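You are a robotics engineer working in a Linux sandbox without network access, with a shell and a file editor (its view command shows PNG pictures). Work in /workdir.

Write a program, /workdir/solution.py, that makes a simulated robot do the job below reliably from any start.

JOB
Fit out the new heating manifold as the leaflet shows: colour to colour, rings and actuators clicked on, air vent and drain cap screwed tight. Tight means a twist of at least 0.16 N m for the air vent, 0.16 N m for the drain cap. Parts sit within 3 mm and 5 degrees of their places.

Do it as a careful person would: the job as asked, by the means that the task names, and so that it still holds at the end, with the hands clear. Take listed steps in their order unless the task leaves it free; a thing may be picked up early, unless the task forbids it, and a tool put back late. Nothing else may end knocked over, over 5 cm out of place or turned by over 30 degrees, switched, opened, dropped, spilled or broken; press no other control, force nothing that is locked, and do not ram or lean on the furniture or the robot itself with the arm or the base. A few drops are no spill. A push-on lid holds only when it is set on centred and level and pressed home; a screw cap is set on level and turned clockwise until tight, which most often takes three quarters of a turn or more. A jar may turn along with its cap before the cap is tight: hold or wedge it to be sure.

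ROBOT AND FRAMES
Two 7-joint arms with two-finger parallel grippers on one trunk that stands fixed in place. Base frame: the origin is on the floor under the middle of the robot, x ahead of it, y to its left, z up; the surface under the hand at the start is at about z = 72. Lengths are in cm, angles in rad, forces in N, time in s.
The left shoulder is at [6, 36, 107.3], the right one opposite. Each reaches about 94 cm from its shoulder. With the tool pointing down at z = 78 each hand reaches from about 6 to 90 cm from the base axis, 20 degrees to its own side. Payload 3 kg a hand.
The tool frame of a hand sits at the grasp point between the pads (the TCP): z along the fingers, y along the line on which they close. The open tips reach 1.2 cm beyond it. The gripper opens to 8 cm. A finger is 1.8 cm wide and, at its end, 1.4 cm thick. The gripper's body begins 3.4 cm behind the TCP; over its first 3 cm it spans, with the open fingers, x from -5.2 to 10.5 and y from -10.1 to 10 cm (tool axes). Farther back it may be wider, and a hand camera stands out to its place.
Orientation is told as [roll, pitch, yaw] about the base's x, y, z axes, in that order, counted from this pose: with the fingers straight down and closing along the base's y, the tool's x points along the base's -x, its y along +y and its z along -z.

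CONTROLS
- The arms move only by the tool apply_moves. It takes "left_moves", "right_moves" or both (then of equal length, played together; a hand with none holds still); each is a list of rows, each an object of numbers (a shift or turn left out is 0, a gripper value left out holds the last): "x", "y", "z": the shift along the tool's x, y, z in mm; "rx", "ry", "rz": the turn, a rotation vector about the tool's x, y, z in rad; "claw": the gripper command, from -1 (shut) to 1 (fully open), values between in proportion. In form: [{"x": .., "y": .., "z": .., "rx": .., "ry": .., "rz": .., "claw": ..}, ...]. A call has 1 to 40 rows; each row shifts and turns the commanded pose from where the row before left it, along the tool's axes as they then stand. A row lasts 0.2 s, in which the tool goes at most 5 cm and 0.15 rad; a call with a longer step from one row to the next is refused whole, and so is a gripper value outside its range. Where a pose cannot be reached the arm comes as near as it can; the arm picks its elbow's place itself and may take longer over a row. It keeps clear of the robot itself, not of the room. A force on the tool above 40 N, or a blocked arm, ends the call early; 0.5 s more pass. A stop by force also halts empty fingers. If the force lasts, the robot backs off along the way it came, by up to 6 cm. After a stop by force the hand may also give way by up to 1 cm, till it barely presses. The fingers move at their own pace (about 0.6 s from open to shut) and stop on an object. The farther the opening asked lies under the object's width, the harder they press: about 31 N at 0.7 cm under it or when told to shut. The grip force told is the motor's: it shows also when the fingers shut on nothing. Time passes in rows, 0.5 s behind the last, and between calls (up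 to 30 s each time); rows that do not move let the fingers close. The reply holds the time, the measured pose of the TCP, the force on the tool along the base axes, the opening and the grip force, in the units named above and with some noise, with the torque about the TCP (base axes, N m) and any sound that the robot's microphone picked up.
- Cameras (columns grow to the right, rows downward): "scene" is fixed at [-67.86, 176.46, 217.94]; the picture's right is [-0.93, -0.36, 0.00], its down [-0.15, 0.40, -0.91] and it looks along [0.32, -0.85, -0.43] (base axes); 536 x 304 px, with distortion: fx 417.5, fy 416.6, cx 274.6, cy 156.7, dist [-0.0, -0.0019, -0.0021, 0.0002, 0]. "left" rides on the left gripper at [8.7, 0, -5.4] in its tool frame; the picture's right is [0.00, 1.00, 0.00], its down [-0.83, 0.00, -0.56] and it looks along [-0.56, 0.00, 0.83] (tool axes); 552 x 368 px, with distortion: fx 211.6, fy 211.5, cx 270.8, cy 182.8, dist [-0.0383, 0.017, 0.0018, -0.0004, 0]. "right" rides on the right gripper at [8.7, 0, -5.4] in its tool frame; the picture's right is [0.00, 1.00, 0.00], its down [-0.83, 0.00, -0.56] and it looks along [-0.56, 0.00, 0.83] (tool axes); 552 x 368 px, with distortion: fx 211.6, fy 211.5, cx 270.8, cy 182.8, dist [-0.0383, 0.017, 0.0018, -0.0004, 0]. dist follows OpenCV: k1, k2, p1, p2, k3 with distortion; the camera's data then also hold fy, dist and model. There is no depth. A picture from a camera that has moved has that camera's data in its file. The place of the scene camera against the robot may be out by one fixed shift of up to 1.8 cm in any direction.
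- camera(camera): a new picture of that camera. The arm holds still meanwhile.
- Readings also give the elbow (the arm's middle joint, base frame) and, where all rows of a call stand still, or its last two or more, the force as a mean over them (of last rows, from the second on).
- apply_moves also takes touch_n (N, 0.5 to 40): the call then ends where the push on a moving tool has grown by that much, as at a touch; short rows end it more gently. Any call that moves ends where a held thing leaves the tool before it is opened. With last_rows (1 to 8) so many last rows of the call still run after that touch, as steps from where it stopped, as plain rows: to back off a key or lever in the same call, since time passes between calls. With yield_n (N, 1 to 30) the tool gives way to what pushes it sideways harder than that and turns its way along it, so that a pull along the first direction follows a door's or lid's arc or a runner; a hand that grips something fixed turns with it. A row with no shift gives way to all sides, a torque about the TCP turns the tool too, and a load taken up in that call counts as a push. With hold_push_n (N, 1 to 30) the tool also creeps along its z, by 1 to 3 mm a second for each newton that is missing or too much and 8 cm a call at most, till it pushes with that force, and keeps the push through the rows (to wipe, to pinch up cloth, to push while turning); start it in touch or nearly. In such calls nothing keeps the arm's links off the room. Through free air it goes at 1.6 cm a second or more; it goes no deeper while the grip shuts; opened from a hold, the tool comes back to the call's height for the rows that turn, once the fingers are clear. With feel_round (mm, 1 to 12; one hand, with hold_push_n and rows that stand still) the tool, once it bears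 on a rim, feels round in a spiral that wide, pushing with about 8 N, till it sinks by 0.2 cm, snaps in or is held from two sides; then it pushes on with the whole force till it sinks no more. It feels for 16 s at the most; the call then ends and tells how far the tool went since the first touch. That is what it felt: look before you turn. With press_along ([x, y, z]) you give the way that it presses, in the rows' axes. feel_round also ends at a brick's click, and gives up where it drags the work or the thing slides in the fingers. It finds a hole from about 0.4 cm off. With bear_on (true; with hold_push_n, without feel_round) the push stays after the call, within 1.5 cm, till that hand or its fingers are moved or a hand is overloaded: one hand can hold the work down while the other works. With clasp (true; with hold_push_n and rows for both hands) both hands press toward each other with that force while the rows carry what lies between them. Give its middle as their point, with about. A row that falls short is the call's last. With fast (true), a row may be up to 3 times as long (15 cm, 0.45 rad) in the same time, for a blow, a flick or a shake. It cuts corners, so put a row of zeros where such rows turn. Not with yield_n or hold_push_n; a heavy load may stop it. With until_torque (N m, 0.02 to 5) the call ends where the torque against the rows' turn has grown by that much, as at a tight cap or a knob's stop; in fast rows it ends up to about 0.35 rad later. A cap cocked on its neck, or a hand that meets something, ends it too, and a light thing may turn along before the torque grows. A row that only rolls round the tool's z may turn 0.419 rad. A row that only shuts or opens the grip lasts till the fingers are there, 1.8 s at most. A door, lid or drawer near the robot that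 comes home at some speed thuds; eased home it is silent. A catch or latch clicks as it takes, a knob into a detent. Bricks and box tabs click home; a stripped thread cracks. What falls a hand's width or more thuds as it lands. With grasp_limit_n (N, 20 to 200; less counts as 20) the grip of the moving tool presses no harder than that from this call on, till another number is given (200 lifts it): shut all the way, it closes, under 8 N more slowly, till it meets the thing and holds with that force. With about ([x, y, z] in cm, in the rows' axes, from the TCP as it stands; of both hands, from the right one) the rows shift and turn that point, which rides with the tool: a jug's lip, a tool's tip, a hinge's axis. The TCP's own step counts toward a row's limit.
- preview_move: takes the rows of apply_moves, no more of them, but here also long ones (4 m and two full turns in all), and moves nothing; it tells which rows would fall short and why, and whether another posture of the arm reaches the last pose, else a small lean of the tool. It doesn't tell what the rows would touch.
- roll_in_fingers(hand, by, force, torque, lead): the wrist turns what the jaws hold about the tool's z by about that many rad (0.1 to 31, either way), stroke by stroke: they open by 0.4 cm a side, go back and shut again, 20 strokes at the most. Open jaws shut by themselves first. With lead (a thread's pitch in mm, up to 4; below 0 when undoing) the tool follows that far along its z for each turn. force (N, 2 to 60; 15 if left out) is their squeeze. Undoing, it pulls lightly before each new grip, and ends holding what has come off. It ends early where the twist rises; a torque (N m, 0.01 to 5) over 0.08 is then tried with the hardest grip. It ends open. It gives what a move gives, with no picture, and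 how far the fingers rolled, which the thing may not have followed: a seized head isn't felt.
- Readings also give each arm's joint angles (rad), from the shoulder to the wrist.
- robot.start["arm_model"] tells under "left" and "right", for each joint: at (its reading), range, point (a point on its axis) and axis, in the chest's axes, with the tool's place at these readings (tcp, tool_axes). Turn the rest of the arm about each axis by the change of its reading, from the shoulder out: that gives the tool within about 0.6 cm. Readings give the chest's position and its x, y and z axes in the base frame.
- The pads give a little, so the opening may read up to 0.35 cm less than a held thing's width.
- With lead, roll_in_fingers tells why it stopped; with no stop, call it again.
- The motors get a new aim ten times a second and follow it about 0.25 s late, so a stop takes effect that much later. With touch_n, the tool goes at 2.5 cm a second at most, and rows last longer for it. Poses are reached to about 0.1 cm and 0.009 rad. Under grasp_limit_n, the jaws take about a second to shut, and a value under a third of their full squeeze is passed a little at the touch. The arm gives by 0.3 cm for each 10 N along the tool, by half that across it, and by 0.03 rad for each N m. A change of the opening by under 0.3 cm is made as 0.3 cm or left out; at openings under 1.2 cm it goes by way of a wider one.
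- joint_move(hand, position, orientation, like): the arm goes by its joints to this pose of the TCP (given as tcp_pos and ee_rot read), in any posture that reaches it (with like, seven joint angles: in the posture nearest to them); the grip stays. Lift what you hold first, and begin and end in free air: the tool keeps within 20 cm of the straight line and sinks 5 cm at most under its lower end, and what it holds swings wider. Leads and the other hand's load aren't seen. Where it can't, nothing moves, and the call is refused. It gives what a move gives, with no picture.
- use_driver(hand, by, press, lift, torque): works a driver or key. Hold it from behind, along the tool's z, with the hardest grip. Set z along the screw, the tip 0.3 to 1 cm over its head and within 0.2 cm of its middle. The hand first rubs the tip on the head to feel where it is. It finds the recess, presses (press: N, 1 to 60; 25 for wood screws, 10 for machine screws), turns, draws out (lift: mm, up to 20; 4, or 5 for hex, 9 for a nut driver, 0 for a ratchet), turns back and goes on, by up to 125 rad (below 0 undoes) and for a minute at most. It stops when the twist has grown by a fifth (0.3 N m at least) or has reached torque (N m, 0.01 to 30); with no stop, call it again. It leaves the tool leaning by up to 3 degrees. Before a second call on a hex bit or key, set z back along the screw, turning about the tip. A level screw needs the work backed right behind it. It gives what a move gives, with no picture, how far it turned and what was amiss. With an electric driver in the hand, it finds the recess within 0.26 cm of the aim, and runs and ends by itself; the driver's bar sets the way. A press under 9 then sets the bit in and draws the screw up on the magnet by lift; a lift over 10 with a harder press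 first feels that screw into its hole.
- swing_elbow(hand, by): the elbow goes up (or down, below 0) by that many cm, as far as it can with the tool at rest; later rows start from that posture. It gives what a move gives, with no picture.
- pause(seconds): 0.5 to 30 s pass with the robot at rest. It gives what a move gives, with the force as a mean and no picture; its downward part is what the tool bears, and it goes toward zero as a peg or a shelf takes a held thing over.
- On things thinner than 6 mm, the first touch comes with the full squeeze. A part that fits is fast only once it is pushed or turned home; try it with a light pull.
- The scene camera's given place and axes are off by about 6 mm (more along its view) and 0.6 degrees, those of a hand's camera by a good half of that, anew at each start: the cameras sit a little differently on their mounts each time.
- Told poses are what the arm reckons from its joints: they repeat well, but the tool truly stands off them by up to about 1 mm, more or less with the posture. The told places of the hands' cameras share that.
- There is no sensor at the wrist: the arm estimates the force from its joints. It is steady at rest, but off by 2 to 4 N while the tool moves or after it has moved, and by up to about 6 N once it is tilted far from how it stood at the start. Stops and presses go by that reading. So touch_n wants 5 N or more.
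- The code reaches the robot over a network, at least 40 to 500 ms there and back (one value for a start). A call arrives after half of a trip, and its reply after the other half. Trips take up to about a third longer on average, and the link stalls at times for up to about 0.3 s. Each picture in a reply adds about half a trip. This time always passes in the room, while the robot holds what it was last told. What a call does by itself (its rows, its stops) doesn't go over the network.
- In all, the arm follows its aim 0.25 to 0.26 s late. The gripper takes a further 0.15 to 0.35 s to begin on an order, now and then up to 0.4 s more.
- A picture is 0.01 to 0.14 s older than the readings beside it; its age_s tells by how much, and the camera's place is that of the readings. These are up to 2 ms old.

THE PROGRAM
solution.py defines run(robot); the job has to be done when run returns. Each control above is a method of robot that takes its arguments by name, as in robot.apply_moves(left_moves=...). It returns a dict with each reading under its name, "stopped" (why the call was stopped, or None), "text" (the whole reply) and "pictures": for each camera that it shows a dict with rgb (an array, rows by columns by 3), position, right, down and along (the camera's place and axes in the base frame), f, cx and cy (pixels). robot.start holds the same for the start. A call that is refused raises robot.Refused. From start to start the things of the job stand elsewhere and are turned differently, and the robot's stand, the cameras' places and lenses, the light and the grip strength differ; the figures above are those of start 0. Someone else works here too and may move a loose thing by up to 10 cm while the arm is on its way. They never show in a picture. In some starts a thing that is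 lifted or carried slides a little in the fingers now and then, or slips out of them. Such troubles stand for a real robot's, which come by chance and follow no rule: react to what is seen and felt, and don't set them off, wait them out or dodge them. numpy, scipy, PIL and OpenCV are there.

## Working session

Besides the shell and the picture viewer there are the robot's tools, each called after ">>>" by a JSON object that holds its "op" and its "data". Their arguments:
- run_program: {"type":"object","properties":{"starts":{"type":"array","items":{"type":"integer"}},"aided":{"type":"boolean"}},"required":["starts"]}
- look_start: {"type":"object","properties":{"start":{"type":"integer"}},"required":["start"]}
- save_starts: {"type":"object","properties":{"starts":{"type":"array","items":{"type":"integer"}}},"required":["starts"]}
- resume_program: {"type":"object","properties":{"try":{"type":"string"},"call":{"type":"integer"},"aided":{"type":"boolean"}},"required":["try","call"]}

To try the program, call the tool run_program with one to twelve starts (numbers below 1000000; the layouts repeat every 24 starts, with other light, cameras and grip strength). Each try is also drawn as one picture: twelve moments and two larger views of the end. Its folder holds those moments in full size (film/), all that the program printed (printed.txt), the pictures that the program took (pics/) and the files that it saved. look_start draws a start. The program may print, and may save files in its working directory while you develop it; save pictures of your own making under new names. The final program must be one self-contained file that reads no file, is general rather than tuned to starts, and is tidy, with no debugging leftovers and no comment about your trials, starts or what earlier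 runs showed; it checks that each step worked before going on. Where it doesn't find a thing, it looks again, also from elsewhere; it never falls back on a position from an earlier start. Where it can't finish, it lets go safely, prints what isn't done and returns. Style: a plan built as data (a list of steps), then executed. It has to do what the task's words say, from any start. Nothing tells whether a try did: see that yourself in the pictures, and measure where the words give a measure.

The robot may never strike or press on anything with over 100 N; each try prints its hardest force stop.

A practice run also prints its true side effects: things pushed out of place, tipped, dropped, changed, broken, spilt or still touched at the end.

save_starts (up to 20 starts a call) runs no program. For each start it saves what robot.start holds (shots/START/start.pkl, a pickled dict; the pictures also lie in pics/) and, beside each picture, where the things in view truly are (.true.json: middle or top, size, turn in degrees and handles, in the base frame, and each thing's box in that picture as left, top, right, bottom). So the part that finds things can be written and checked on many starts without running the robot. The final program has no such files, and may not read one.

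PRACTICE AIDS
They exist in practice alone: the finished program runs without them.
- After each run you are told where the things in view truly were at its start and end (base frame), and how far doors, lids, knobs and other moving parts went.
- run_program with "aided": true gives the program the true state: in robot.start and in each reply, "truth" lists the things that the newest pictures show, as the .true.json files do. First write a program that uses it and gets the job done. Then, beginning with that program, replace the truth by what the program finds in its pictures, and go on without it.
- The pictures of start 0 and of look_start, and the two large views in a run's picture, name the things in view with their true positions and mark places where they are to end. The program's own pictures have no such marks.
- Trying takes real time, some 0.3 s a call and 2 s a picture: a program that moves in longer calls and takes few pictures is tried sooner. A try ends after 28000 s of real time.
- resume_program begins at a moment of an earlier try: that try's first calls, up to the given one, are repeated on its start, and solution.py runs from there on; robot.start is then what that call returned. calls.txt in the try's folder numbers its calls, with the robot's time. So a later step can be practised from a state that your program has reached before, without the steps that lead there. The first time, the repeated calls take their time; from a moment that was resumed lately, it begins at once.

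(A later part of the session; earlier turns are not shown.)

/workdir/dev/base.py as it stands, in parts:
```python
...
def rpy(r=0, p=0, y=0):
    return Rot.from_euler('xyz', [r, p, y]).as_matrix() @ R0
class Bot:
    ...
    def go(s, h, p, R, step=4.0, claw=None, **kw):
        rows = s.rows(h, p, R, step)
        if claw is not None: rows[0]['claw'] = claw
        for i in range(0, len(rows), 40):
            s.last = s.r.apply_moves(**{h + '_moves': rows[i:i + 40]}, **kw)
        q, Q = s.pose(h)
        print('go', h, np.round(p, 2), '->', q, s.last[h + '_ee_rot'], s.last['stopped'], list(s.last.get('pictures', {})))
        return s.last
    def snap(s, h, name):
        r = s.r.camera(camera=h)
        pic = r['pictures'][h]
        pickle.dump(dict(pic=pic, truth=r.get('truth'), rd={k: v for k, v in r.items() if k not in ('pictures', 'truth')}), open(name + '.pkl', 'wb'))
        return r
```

View /workdir/tmp/o0.png

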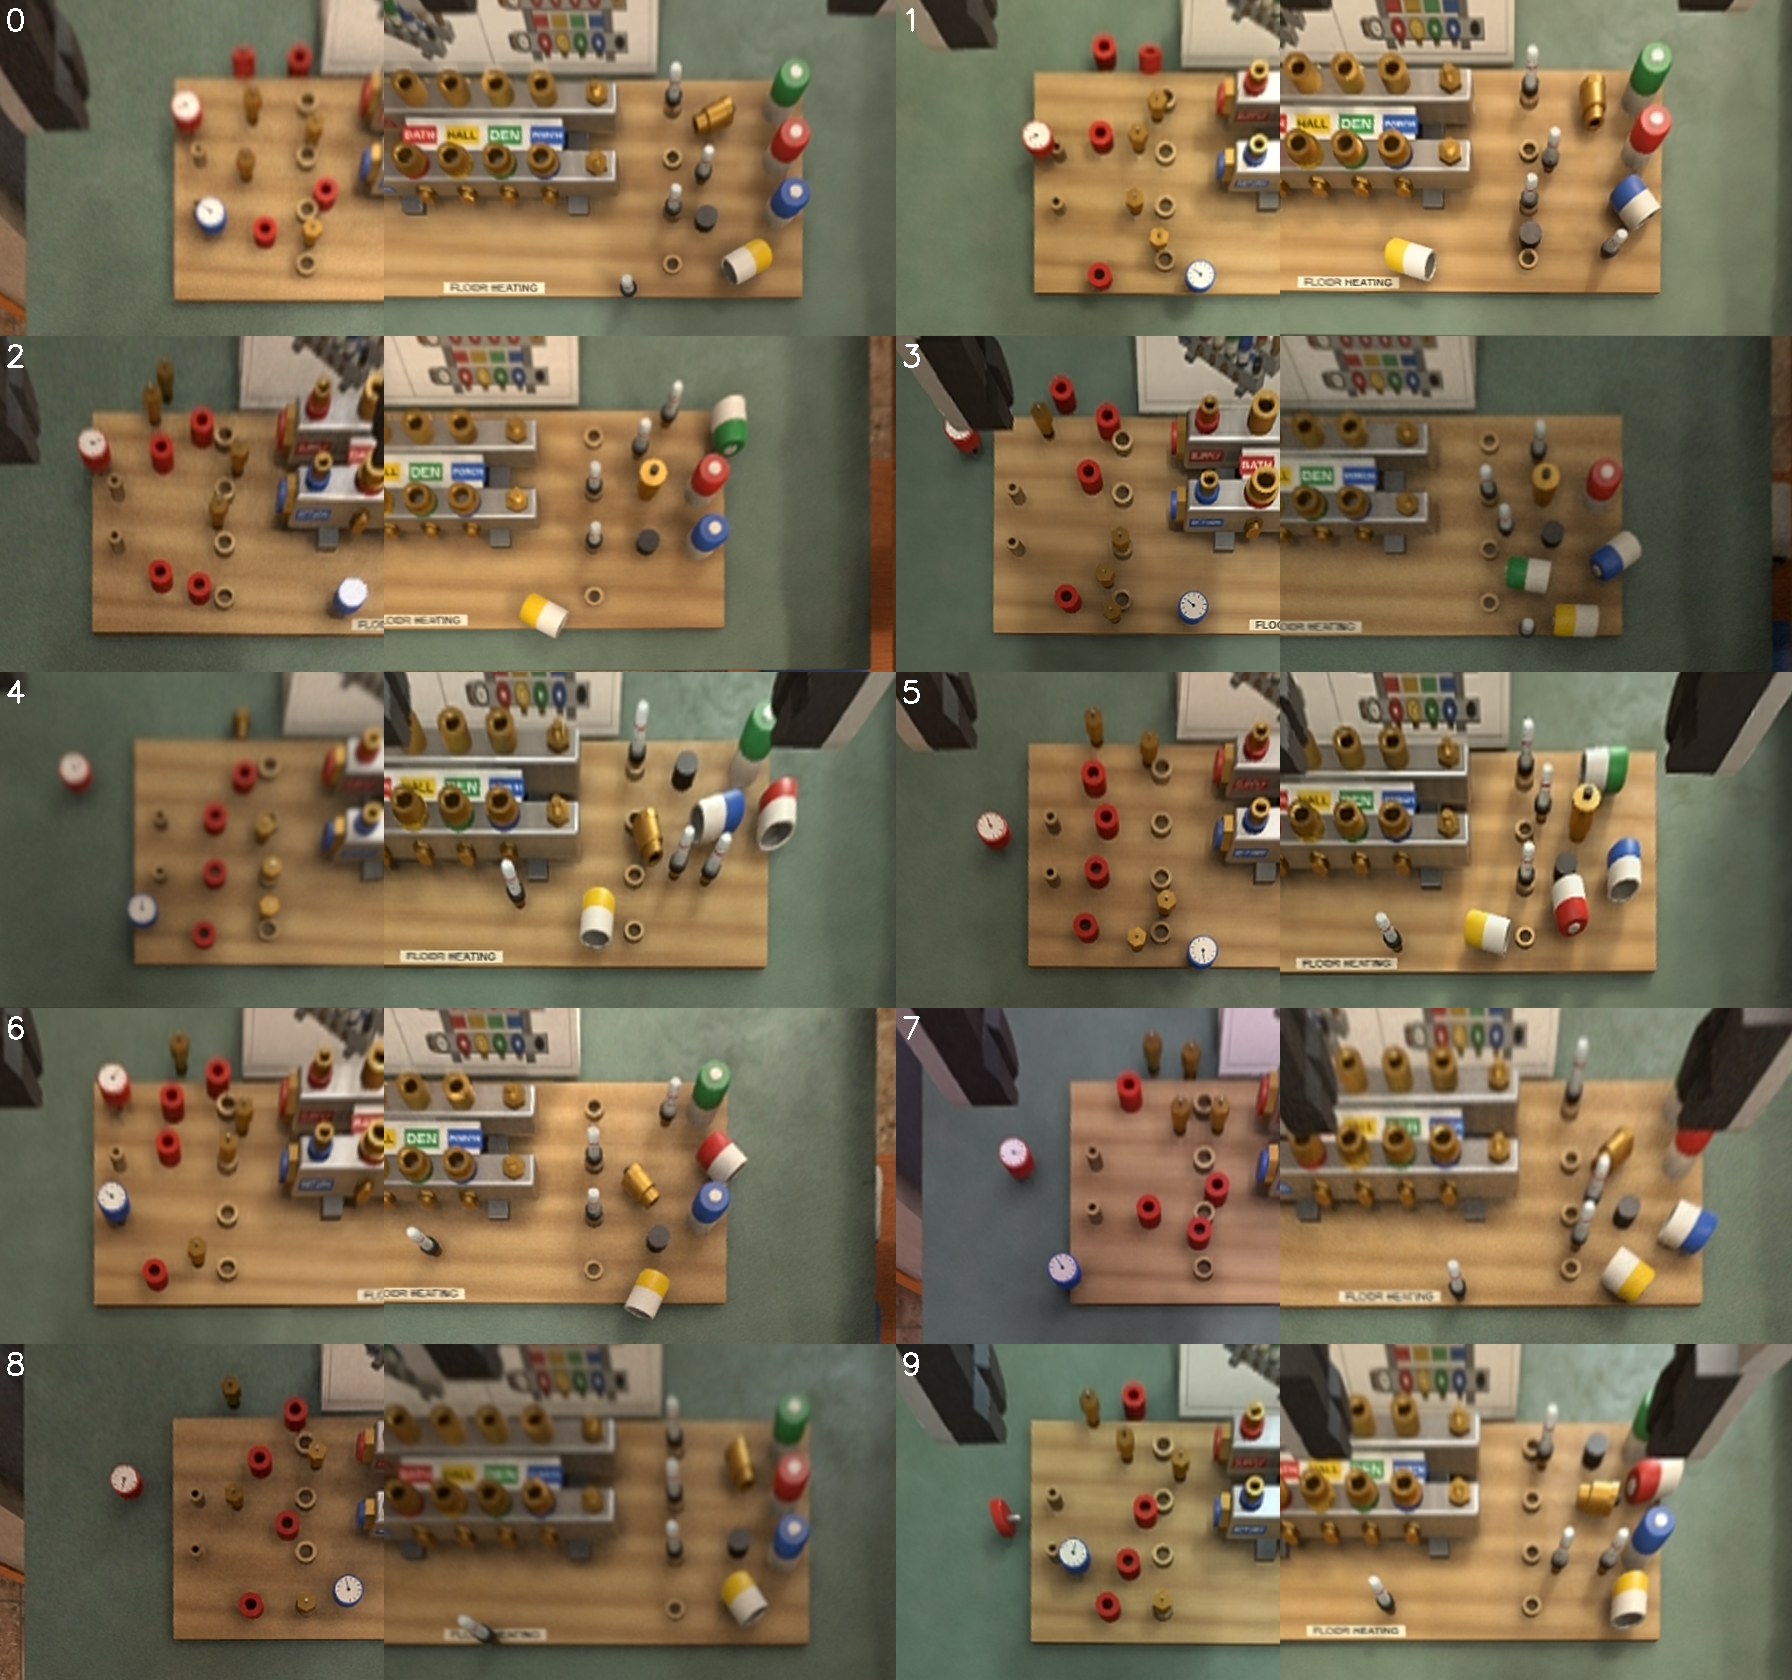

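View /workdir/tmp/o1.png

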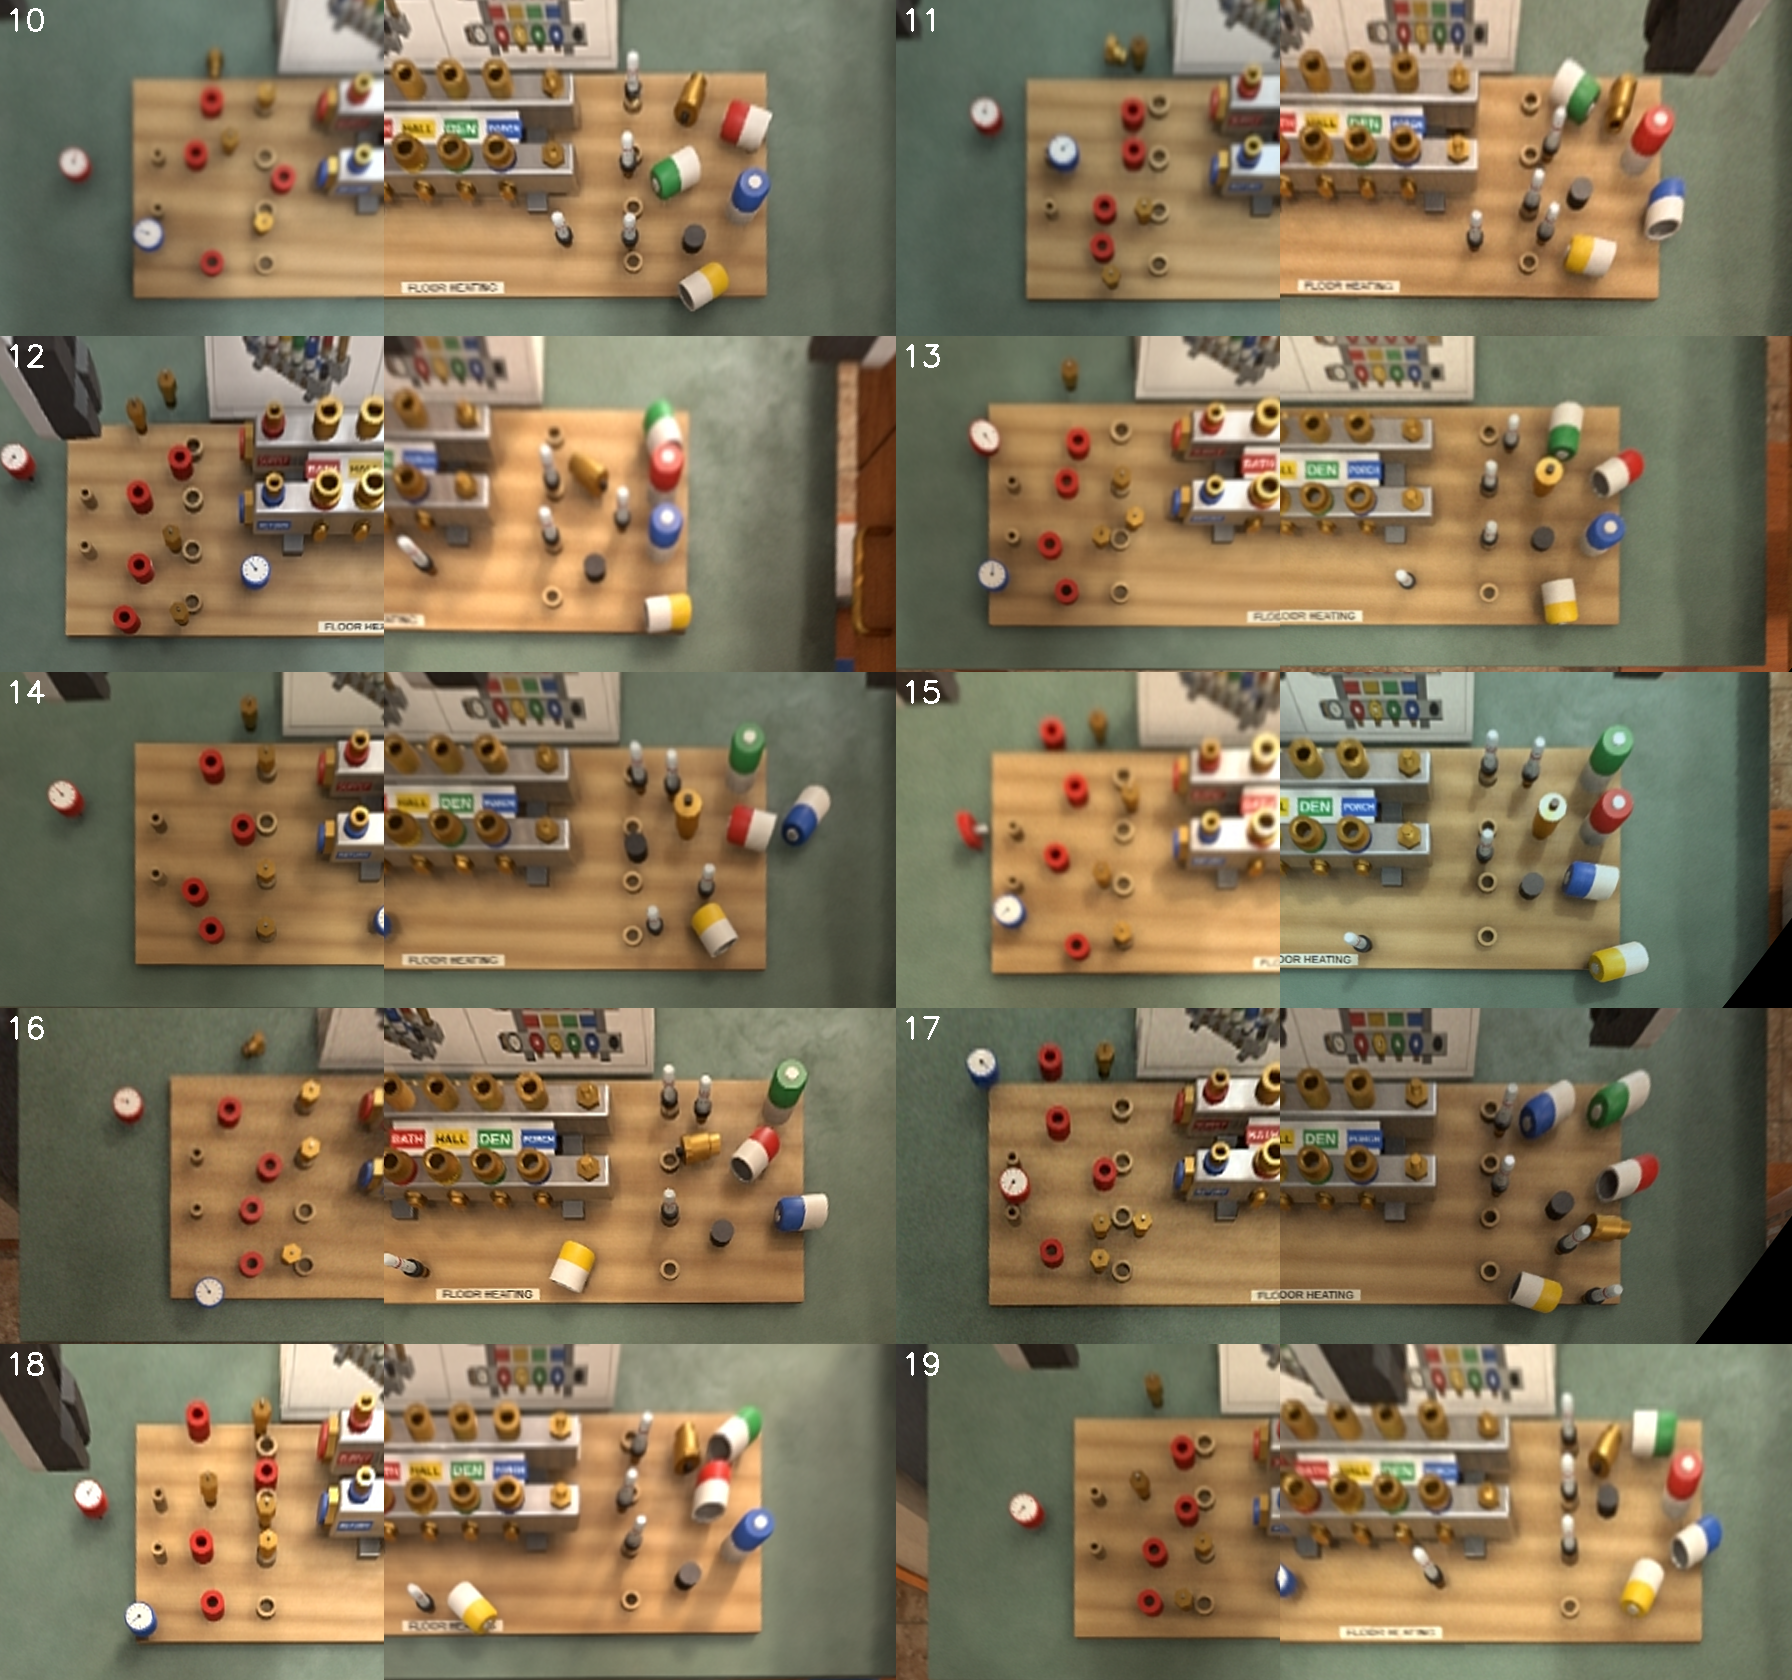

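```bash
cd /workdir; cat > dev/geo.py <<'EOF'
import numpy as np, cv2, pickle
def load(f):
    d=pickle.load(open(f,'rb')); return d['pic'] if 'pic' in d else d
def ray(p,u,v):
    K=np.array([[p['f'],0,p['cx']],[0,p['fy'],p['cy']],[0,0,1]])
    x,y=cv2.undistortPoints(np.array([[[u,v]]],float),K,np.array(p['dist'],float))[0,0]
    d=x*p['right']+y*p['down']+p['along']; return d/np.linalg.norm(d)
def proj(p,P):
    P=np.asarray(P,float)-p['position']
    z=P@p['along']; x=P@p['right']/z; y=P@p['down']/z
    k=p['dist']; r2=x*x+y*y; f=1+k[0]*r2+k[1]*r2*r2
    xd=x*f+2*k[2]*x*y+k[3]*(r2+2*x*x); yd=y*f+k[2]*(r2+2*y*y)+2*k[3]*x*y
    return np.stack([p['f']*xd+p['cx'],p['fy']*yd+p['cy']],-1)
def tri(obs):
    A=np.zeros((3,3)); b=np.zeros(3)
    for p,u,v in obs:
        d=ray(p,u,v); M=np.eye(3)-np.outer(d,d); A+=M; b+=M@p['position']
    X=np.linalg.solve(A,b); return X,[np.round(proj(p,X)-[u,v],1) for p,u,v in obs]
def unrot(u,v,s=3): return 551-((u+0.5)/s-0.5),367-((v+0.5)/s-0.5)
def ortho(p,z,x0,x1,y0,y1,s):
    X,Y=np.meshgrid(x1-np.arange(int((x1-x0)*s))/s,y1-np.arange(int((y1-y0)*s))/s,indexing='ij')
    uv=proj(p,np.stack([X,Y,np.full_like(X,z)],-1)).astype('f4')
    return cv2.remap(p['rgb'],uv[...,0],uv[...,1],cv2.INTER_CUBIC)
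EOF
python3 -c "
import sys; sys.path.insert(0,'dev')
from geo import *
L={i:load(f'runs/003_start1/l{i}.pkl') for i in range(9)}
for name,o in dict(
 far4={1:(903,1028),5:(884,935),7:(1047,370)},
 far3={1:(738,1028),5:(611,938),7:(921,371)},
 far2={1:(577,1026),5:(344,932),7:(791,372)},
 far1={1:(415,1025),7:(663,372)},
 stud={1:(1100,1037),5:(1208,945),7:(1201,370)},
 well={1:(218,1024),7:(510,374)},
 boardc={1:(1625,942)},
 leafBR={1:(1168,911),5:(1252,835)},
 leafBL={1:(256,900),5:(5,820),7:(452,375)},
 ).items():
    if len(o)>1: print(name,*tri([(L[i],*unrot(*uv)) for i,uv in o.items()]))
print({i:L[i]['position'] for i in L})
"

```

```text
far4 [82.79667642 -7.86918325 79.23976558] [array([ 0.1, -0.7]), array([-1. ,  0.8]), array([0.4, 0.1])]
far3 [82.66873667 -2.93431505 79.35181864] [array([-0.3, -1.7]), array([-1.3,  1.7]), array([0.8, 0.4])]
far2 [82.73023564  2.00280592 79.28343027] [array([ 0.2, -1.4]), array([-1.7,  1.4]), array([0.4, 0.3])]
far1 [82.83713007  6.94874363 79.22810298] [array([-0.4, -0.2]), array([0.3, 0.2])]
stud [ 82.46434771 -13.66117608  79.46148813] [array([ 0.4, -0.4]), array([-2. ,  1.1]), array([ 0.7, -0.3])]
well [82.93084145 13.0053395  79.13515143] [array([-0.4, -0.1]), array([0.3, 0.2])]
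leafBR [ 90.4559844  -21.18821071  72.32605502] [array([0.2, 0.1]), array([-0.3, -0.2])]
leafBL [90.44029403 21.08870706 72.86326461] [array([ 0.6, -0.2]), array([-0.7,  0.1]), array([-0.1,  0.1])]
{0: array([ 59.99,  -9.97, 108.64]), 1: array([ 73.72,  -5.95, 101.19]), 2: array([ 73.59,   4.06, 101.03]), 3: array([ 73.61,   4.04, 101.04]), 4: array([ 78.99,  -6.16, 102.39]), 5: array([75.71, -7.  , 90.6 ]), 6: array([75.61,  2.27, 90.64]), 7: array([6.327e+01, 7.000e-02, 9.545e+01]), 8: array([6.508e+01, 6.000e-02, 9.886e+01])}
```

View /workdir/tmp/l8.png

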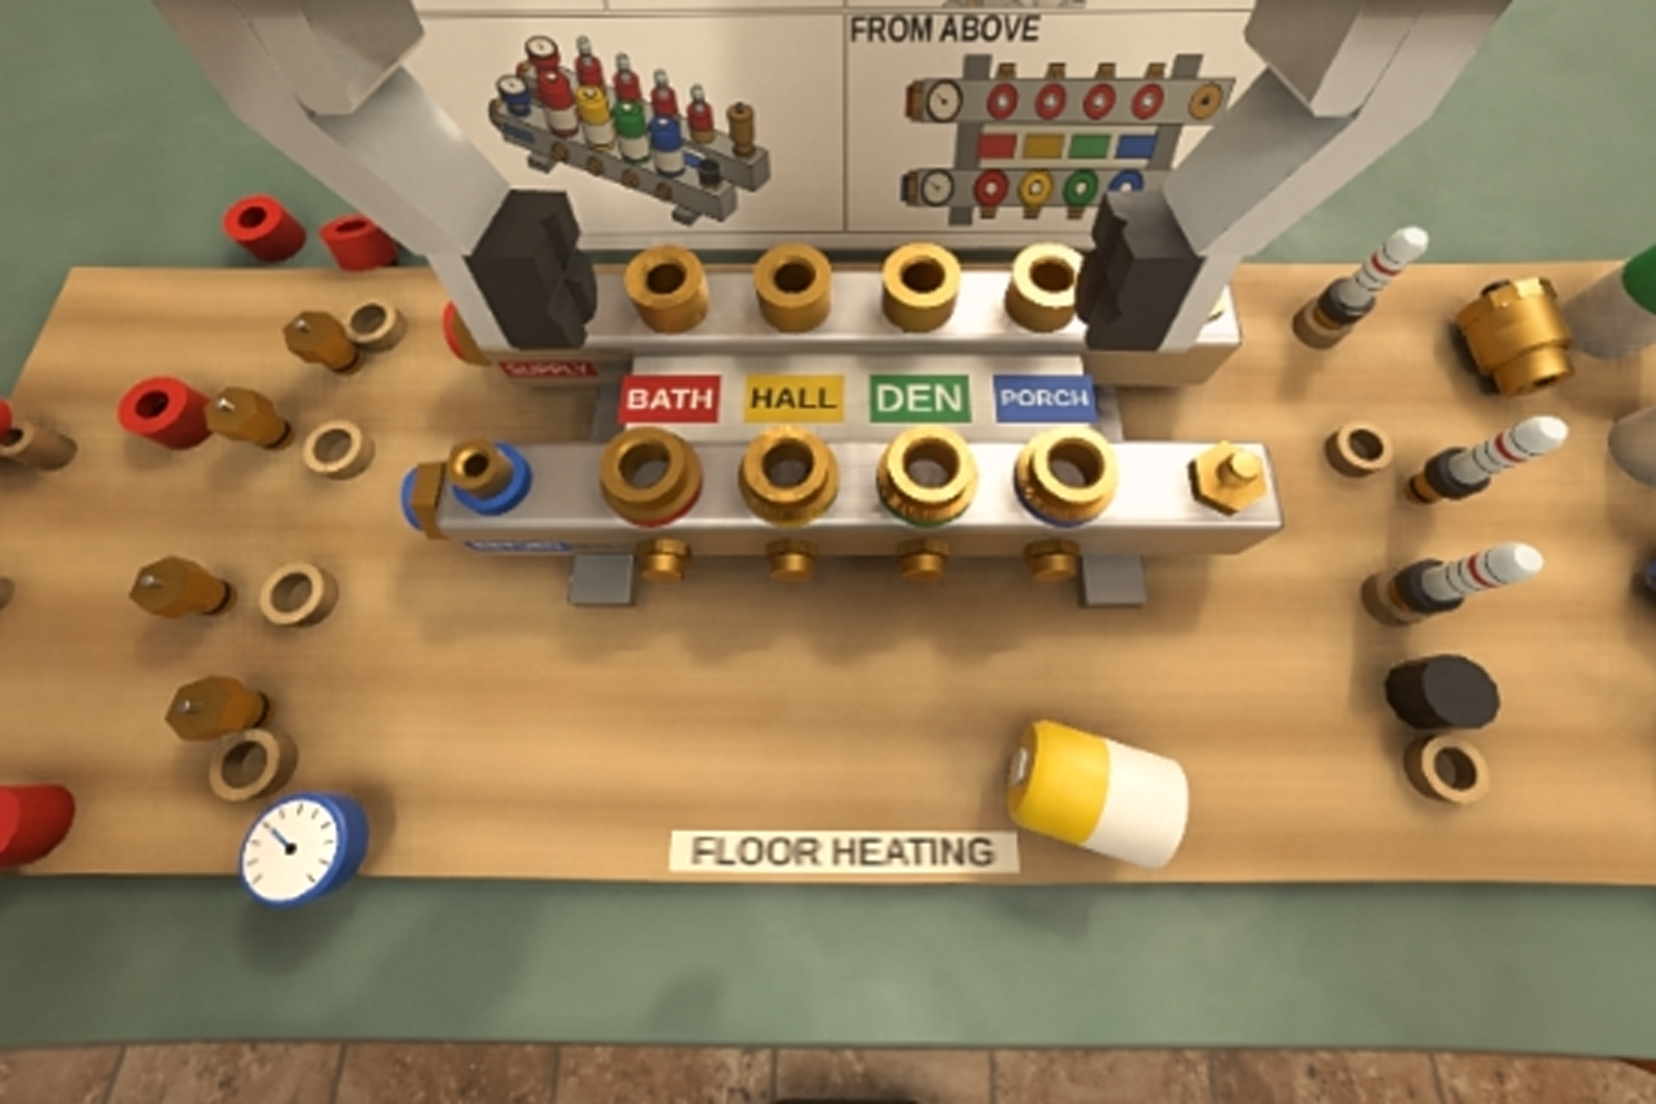

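```bash
cd /workdir; cat dev/base.py > solution.py; cat >> solution.py <<'EOF'
def look_pose(cam, target, yaw_hint=None):
    cam=np.array(cam,float); a=np.array(target,float)-cam; a/=np.linalg.norm(a)
    r=np.cross([0,0,1.0],a); r/=np.linalg.norm(r)   # tool y
    d=np.cross(a,r)
    C=np.stack([r,d,a],1)
    Ct=np.stack([[0,1,0],[-0.829,0,-0.559],[-0.559,0,0.829]],1)
    R=C@Ct.T
    return cam-R@np.array([8.7,0,-5.4]),R
def run(robot):
    b = Bot(robot)
    print(robot.preview_move(right_moves=[dict(x=-300.0,z=200.0)]))
    print(robot.preview_move(right_moves=[dict(x=-100.0,z=100.0)]))
    print(robot.preview_move(right_moves=[dict(rz=-3.0),dict(rz=-1.0),dict(rz=-1.0)]))
    b.go('left',[60,10,100],rpy(0,0,0))
    p,R=look_pose([60,-16,103],[60,10,103])
    b.go('right',[60,-20,100],rpy(0,0,1.57))
    b.go('right',p,R)
    b.snap('right','g0')
    for i,y in enumerate([1.57,3.14-0.001]):
        b.go('left',[60,10,100],rpy(0,0,-y/2))
        b.go('left',[60,10,100],rpy(0,0,-y))
        b.snap('right','g%d'%(i+1))
    b.go('left',[60,10,100],rpy(0,0,-1.57))
    b.go('left',[60,10,100],rpy(0,0,0))
    b.go('left',[60,5,100],rpy(-1.2,0,0))
    b.snap('right','g3')
    b.go('left',[60,5,100],rpy(-1.2,0,0),claw=-0.5)
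    robot.pause(seconds=1)
    b.snap('right','g4')
    b.snap('left','g5')
EOF
```

```text
(no output)
```

>>> {"op": "run_program", "data": {"starts": [1]}}

```text
start 1: the program ran to its end; ended at 29 s after 21 calls; force stops 0; side effects: none; picture: runs/004_start1/film.png
truly, at the start (base frame, cm): valve insert middle [66.6, 23.8, 74.4], turned -99.0 degrees; flow meter middle [65.4, -32.8, 75.7], turned 108.0 degrees; valve insert middle [71.3, 26.8, 74.4], turned 147.0 degrees; flow meter middle [71.4, -23.0, 75.7], turned -90.0 degrees; valve insert middle [79.1, 26.4, 74.4], turned -4.0 degrees; flow meter middle [76.3, -25.5, 75.7], turned 64.0 degrees; valve insert middle [83.1, 24.1, 74.4], turned 56.0 degrees; flow meter middle [85.0, -23.0, 75.7], turned -90.0 degrees; blue thermometer middle [61.9, 18.8, 74.3], turned -89.0 degrees; red thermometer middle [78.5, 38.5, 74.3], turned -24.0 degrees; red actuator middle [78.2, -36.6, 75.5], turned -90.0 degrees; locking ring middle [62.4, 31.2, 73.7], turned 44.0 degrees; yellow actuator middle [64.0, -8.7, 74.8], turned 101.0 degrees; locking ring middle [90.2, 25.1, 73.3], turned -119.0 degrees; green actuator middle [85.0, -36.6, 75.5], turned -90.0 degrees; locking ring middle [79.9, 31.1, 73.7], turned 14.0 degrees
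truly, at the end (base frame, cm): valve insert middle [66.6, 23.8, 74.4], turned -99.0 degrees; flow meter middle [65.4, -32.8, 75.7], turned 108.0 degrees; valve insert middle [71.3, 26.8, 74.4], turned 147.0 degrees; flow meter middle [71.4, -23.0, 75.7], turned -90.0 degrees; valve insert middle [79.1, 26.4, 74.4], turned -4.0 degrees; flow meter middle [76.3, -25.5, 75.7], turned 64.0 degrees; valve insert middle [83.1, 24.1, 74.4], turned 56.0 degrees; flow meter middle [85.0, -23.0, 75.7], turned -90.0 degrees; blue thermometer middle [61.9, 18.8, 74.3], turned -89.0 degrees; red thermometer middle [78.5, 38.5, 74.3], turned -24.0 degrees; red actuator middle [78.2, -36.6, 75.5], turned -90.0 degrees; locking ring middle [62.4, 31.2, 73.7], turned 44.0 degrees; yellow actuator middle [64.0, -8.7, 74.8], turned 101.0 degrees; locking ring middle [90.2, 25.1, 73.3], turned -119.0 degrees; green actuator middle [85.0, -36.6, 75.5], turned -90.0 degrees; locking ring middle [79.9, 31.1, 73.7], turned 14.0 degrees
{'stopped': None, 'text': 'right hand would fall short: row 1 (row 1: the arm is stretched; short by 5.4 cm and 0.0 rad; no clear posture reaches the last pose from here)', 'right hand would fall short': 'row 1 (row 1: the arm is stretched; short by 5.4 cm and 0.0 rad; no clear posture reaches the last pose from here)', 'pictures': {}}
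{'stopped': None, 'text': 'every row is in reach', 'every row is in reach': '', 'pictures': {}}
{'stopped': None, 'text': 'right hand would fall short: row 3 (row 3: joint 2, 7 at its end (1 is at the shoulder); short by 0.0 cm and 0.262 rad; another posture of the arm reaches the last pose)', 'right hand would fall short': 'row 3 (row 3: joint 2, 7 at its end (1 is at the shoulder); short by 0.0 cm and 0.262 rad; another posture of the arm reaches the last pose)', 'pictures': {}}
go left [ 60  10 100] -> [ 60.01  10.1  100.06] [0.0, 0.0, -0.002] None []
go right [ 60 -20 100] -> [ 59.98 -19.98 100.05] [0.0, 0.0, 1.578] None []
go right [ 60.    -6.66 107.19] -> [ 60.12  -6.67 107.23] [-0.009, -0.979, 1.572] None []
go left [ 60  10 100] -> [ 59.96   9.87 100.02] [0.0, 0.002, -0.787] None []
go left [ 60  10 100] -> [59.98  9.97 99.93] [0.0, 0.003, -1.567] None []
go left [ 60  10 100] -> [ 60.09  10.1  100.01] [0.0, -0.005, -1.572] None []
go left [ 60  10 100] -> [ 59.88   9.94 100.02] [0.0, 0.005, -3.141] None []
go left [ 60  10 100] -> [ 60.02  10.   100.04] [0.0, -0.002, -1.56] None []
go left [ 60  10 100] -> [ 60.06  10.   100.02] [0.002, 0.001, -0.004] None []
go left [ 60   5 100] -> [60.01  4.96 99.93] [-1.197, 0.003, -0.005] None []
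go left [ 60   5 100] -> [ 60.01   4.97 100.05] [-1.196, 0.004, 0.005] None []
```

```bash
cd /workdir; python3 -c "
import sys; sys.path.insert(0,'dev')
from geo import *
G=[load(f'runs/004_start1/g{i}.pkl') for i in range(6)]
ims=[cv2.resize(cv2.rotate(g['rgb'],cv2.ROTATE_180)[:,:,::-1],None,fx=1.5,fy=1.5,interpolation=cv2.INTER_CUBIC) for g in G]
cv2.imwrite('tmp/a.png',np.vstack([np.hstack(ims[i:i+2]) for i in (0,2,4)]))
"

```

```text
(no output)
```

View /workdir/tmp/a.png

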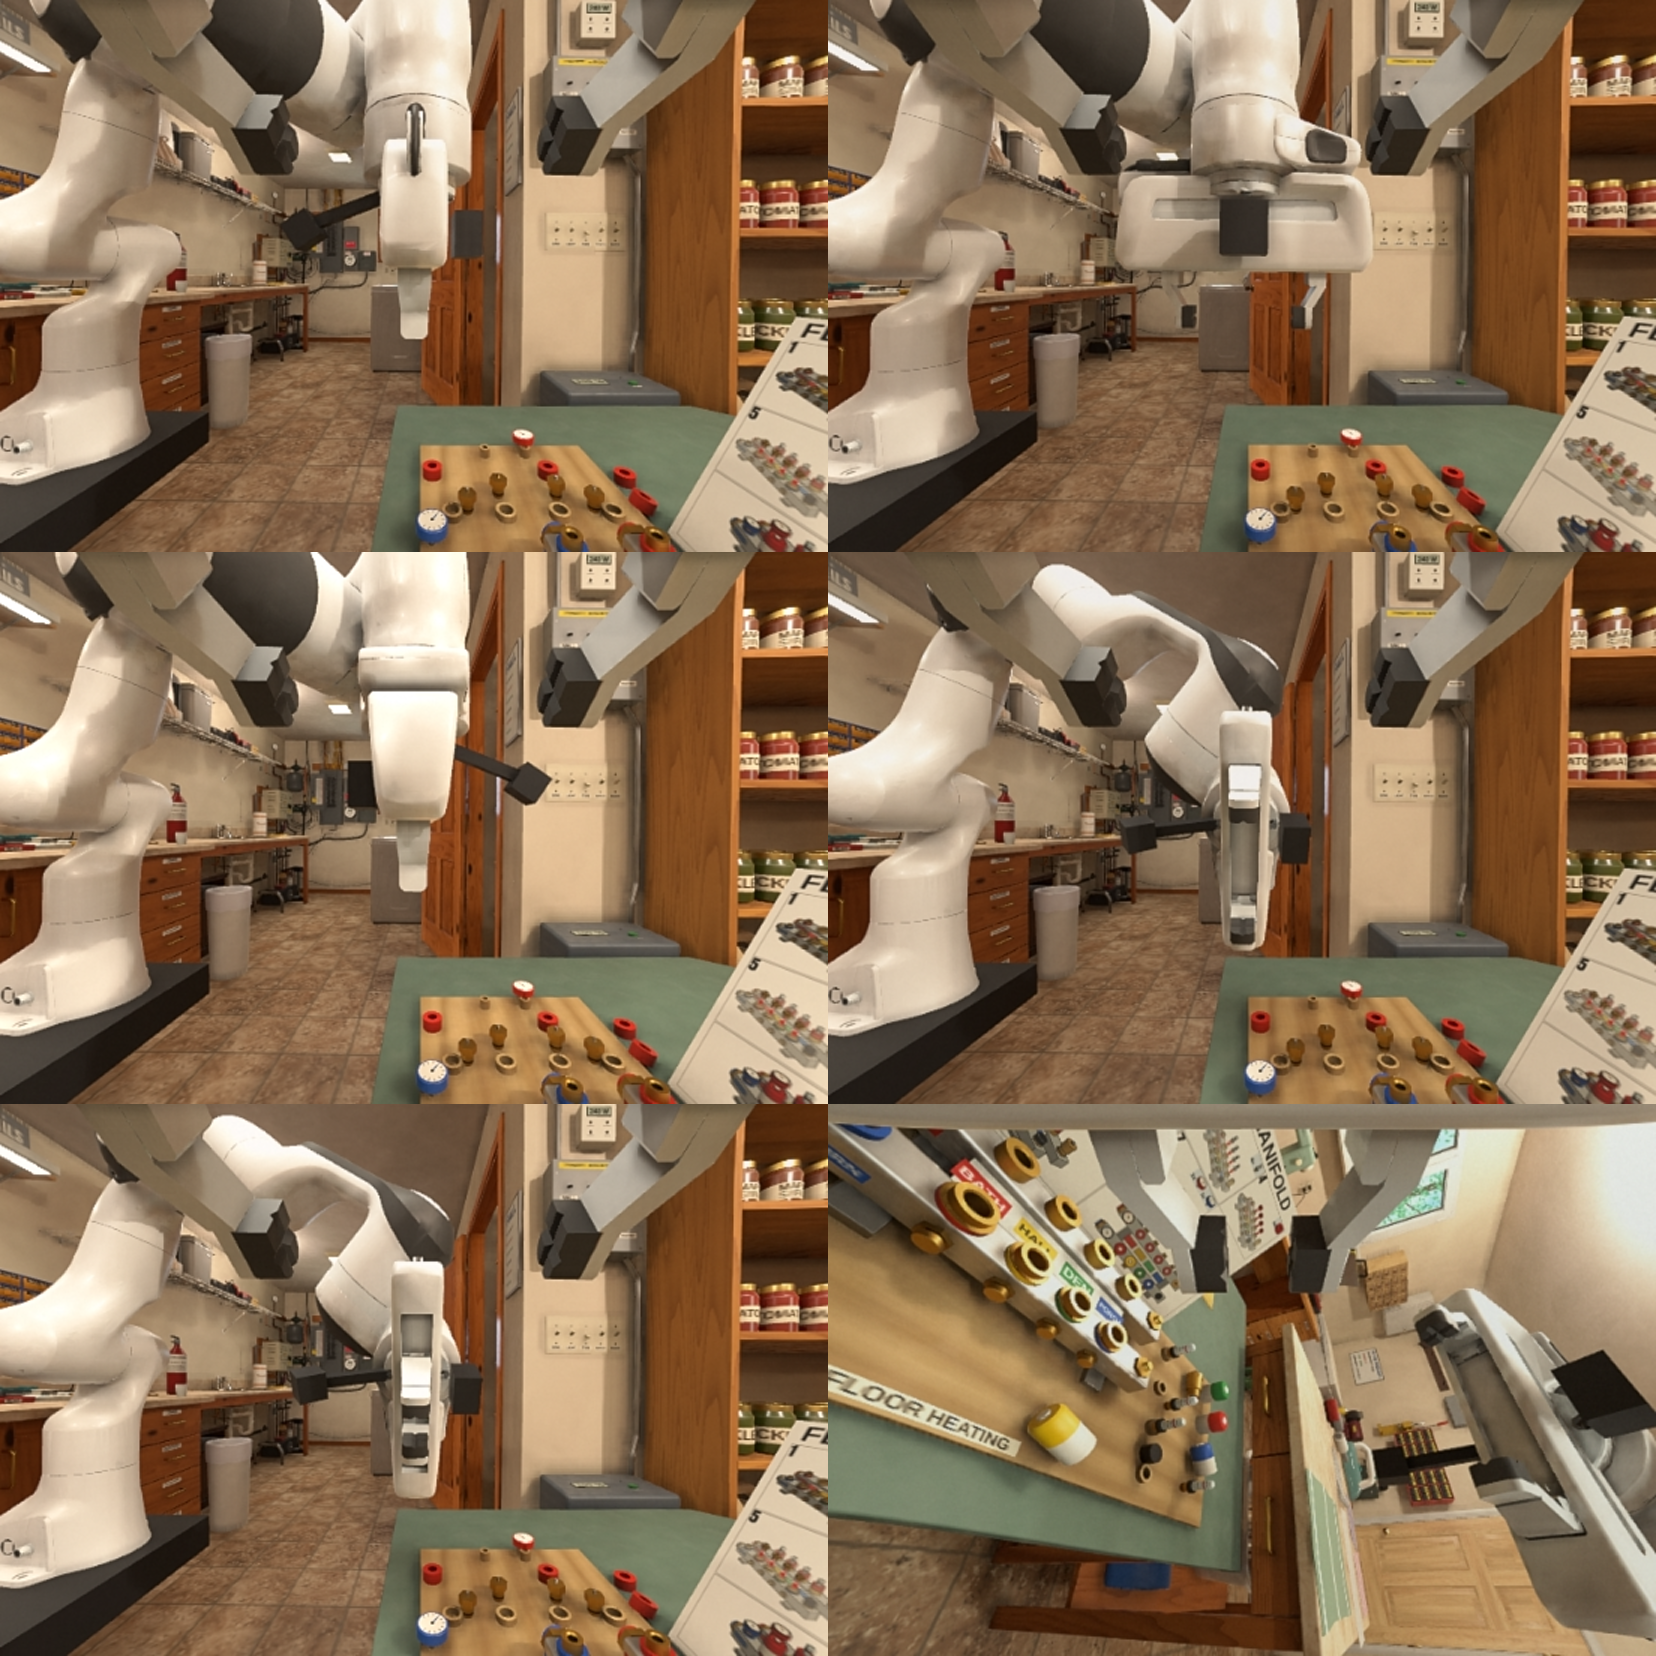

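```bash
cd /workdir; python3 -c "
import sys; sys.path.insert(0,'dev')
from geo import *
from base import rpy
out=[]
for i,ax in ((0,0),(1,1)):
    d=pickle.load(open(f'runs/004_start1/g{i}.pkl','rb')); p=d['pic']
    t=np.array([60,10,100.]); R=rpy(0,0,0) if i==0 else rpy(0,0,-1.57)
    s=30
    A,B=np.meshgrid(np.arange(-13,13,1/s),np.arange(-24,3,1/s))
    P=t+A[...,None]*R[:,ax]+B[...,None]*R[:,2]
    uv=proj(p,P).astype('f4')
    im=cv2.remap(p['rgb'],uv[...,0],uv[...,1],cv2.INTER_CUBIC)[:,:,::-1].copy()
    for k in range(-12,13,2):
        cv2.line(im,((k+13)*s,0),((k+13)*s,im.shape[0]),(0,255,0),1); cv2.putText(im,str(k),((k+13)*s,12),0,0.5,(255,0,0),2)
    for k in range(-24,3,2):
        cv2.line(im,(0,(k+24)*s),(im.shape[1],(k+24)*s),(0,255,0),1); cv2.putText(im,str(k),(0,(k+24)*s),0,0.5,(255,0,0),2)
    out.append(im)
cv2.imwrite('tmp/a.png',np.hstack(out))
"

```

```text
(no output)
```

View /workdir/tmp/a.png

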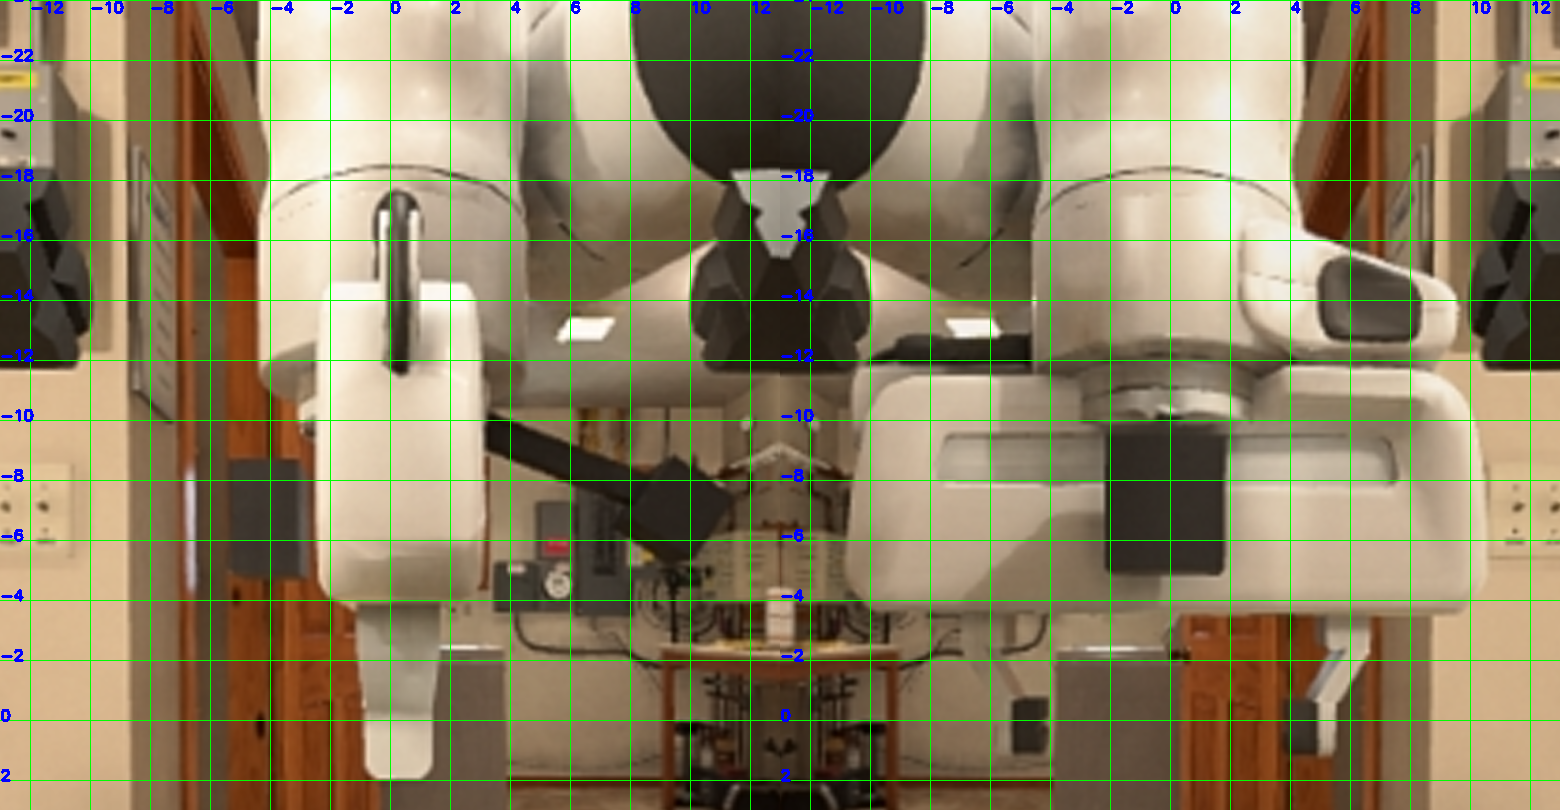

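```bash
cd /workdir; cat >> dev/base.py <<'EOF'
    def grip(s, h, w, **kw):
        s.last = s.r.apply_moves(**{h + '_moves': [dict(claw=max(-1.0, w / 4 - 1))]}, **kw)
        print('grip', h, w, s.last[h + '_gripper_width'], s.last[h + '_finger_force'], s.last['t'])
    def say(s, h, tag=''):
        l = s.last
        print(tag, l['t'], l[h + '_tcp_pos'], l[h + '_ee_rot'], 'F', l[h + '_ft_force'], 'T', l[h + '_torque'], 'w', l[h + '_gripper_width'], l[h + '_finger_force'], '| stopped:', l['stopped'],
              {k: v for k, v in l.items() if not k.startswith(('left_', 'right_', 'chest', 'head', 'right joints', 'left joints')) and k not in ('t', 'text', 'truth', 'pictures', 'stopped')})
def look_pose(cam, target):
    cam=np.array(cam,float); a=np.array(target,float)-cam; a/=np.linalg.norm(a)
    r=np.cross([0,0,1.0],a); r/=np.linalg.norm(r)
    d=np.cross(a,r)
    C=np.stack([r,d,a],1)
    Ct=np.stack([[0,1,0],[-0.829,0,-0.559],[-0.559,0,0.829]],1)
    R=C@Ct.T
    return cam-R@np.array([8.7,0,-5.4]),R
EOF
cat dev/base.py > solution.py; cat >> solution.py <<'EOF'
def show(b, h, o, name, p, yaw, w):
    sg = 1 if h == 'left' else -1
    R = rpy(0, 0, yaw)
    b.go(h, [p[0], p[1], 88], R, claw=w / 4 - 1)
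    b.snap(h, name + '_pre')
    b.go(h, p, R, step=2)
    b.grip(h, 0)
    b.say(h)
    b.snap(h, name + '_grip')
    b.go(h, [p[0], p[1], 90], R, step=2)
    b.go(h, [58, 10 * sg, 98], rpy(0, 0, sg * 1.5708))
    b.snap(h, name + '_own')
    b.snap(o, name + '_side')
    b.go(h, [58, 9 * sg, 98], rpy(0, 0, 0))
    b.go(h, [58, 9 * sg, 98], rpy(-sg * 1.1, 0, 0))
    b.snap(o, name + '_bot')
    b.go(h, [58, 14 * sg, 98], rpy(0, 0, 0))
    b.go(h, [p[0], p[1], 90], R)
    b.go(h, p, R, step=2)
    b.grip(h, w)
    b.go(h, [p[0], p[1], 90], R, step=2)
def run(robot):
    b = Bot(robot)
    p,R=look_pose([58,-8,97],[58,10,97])
    b.go('right',[60,-20,100],rpy(0,0,1.57))
    b.go('right',p,R)
    show(b,'left','right','ins',[71.3,26.8,76.2],0,4)
    show(b,'left','right','ring',[62.4,31.2,74.8],0,4.5)
    show(b,'left','right','th',[61.9,18.8,76.0],0,5.5)
    b.go('right',[60,-20,100],rpy(0,0,1.57))
    b.go('right',[60,-25,100],rpy(0,0,0))
    p,R=look_pose([58,8,97],[58,-10,97])
    b.go('left',[60,20,100],rpy(0,0,-1.57))
    b.go('left',p,R)
    show(b,'right','left','fm',[65.4,-32.8,78.2],0,3.5)
    show(b,'right','left','act',[78.2,-36.6,78.2],0,5.5)
    for i,(p,y) in enumerate([([80,-30,84],0),([76,-30,90],0),([68,-23,84],0),([64,-23,86],0),([70,-15,86],-0.8)]):
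        b.go('right',p,rpy(0,0,y),claw=1); b.snap('right','v%d'%i)
EOF
```

```text
(no output)
```

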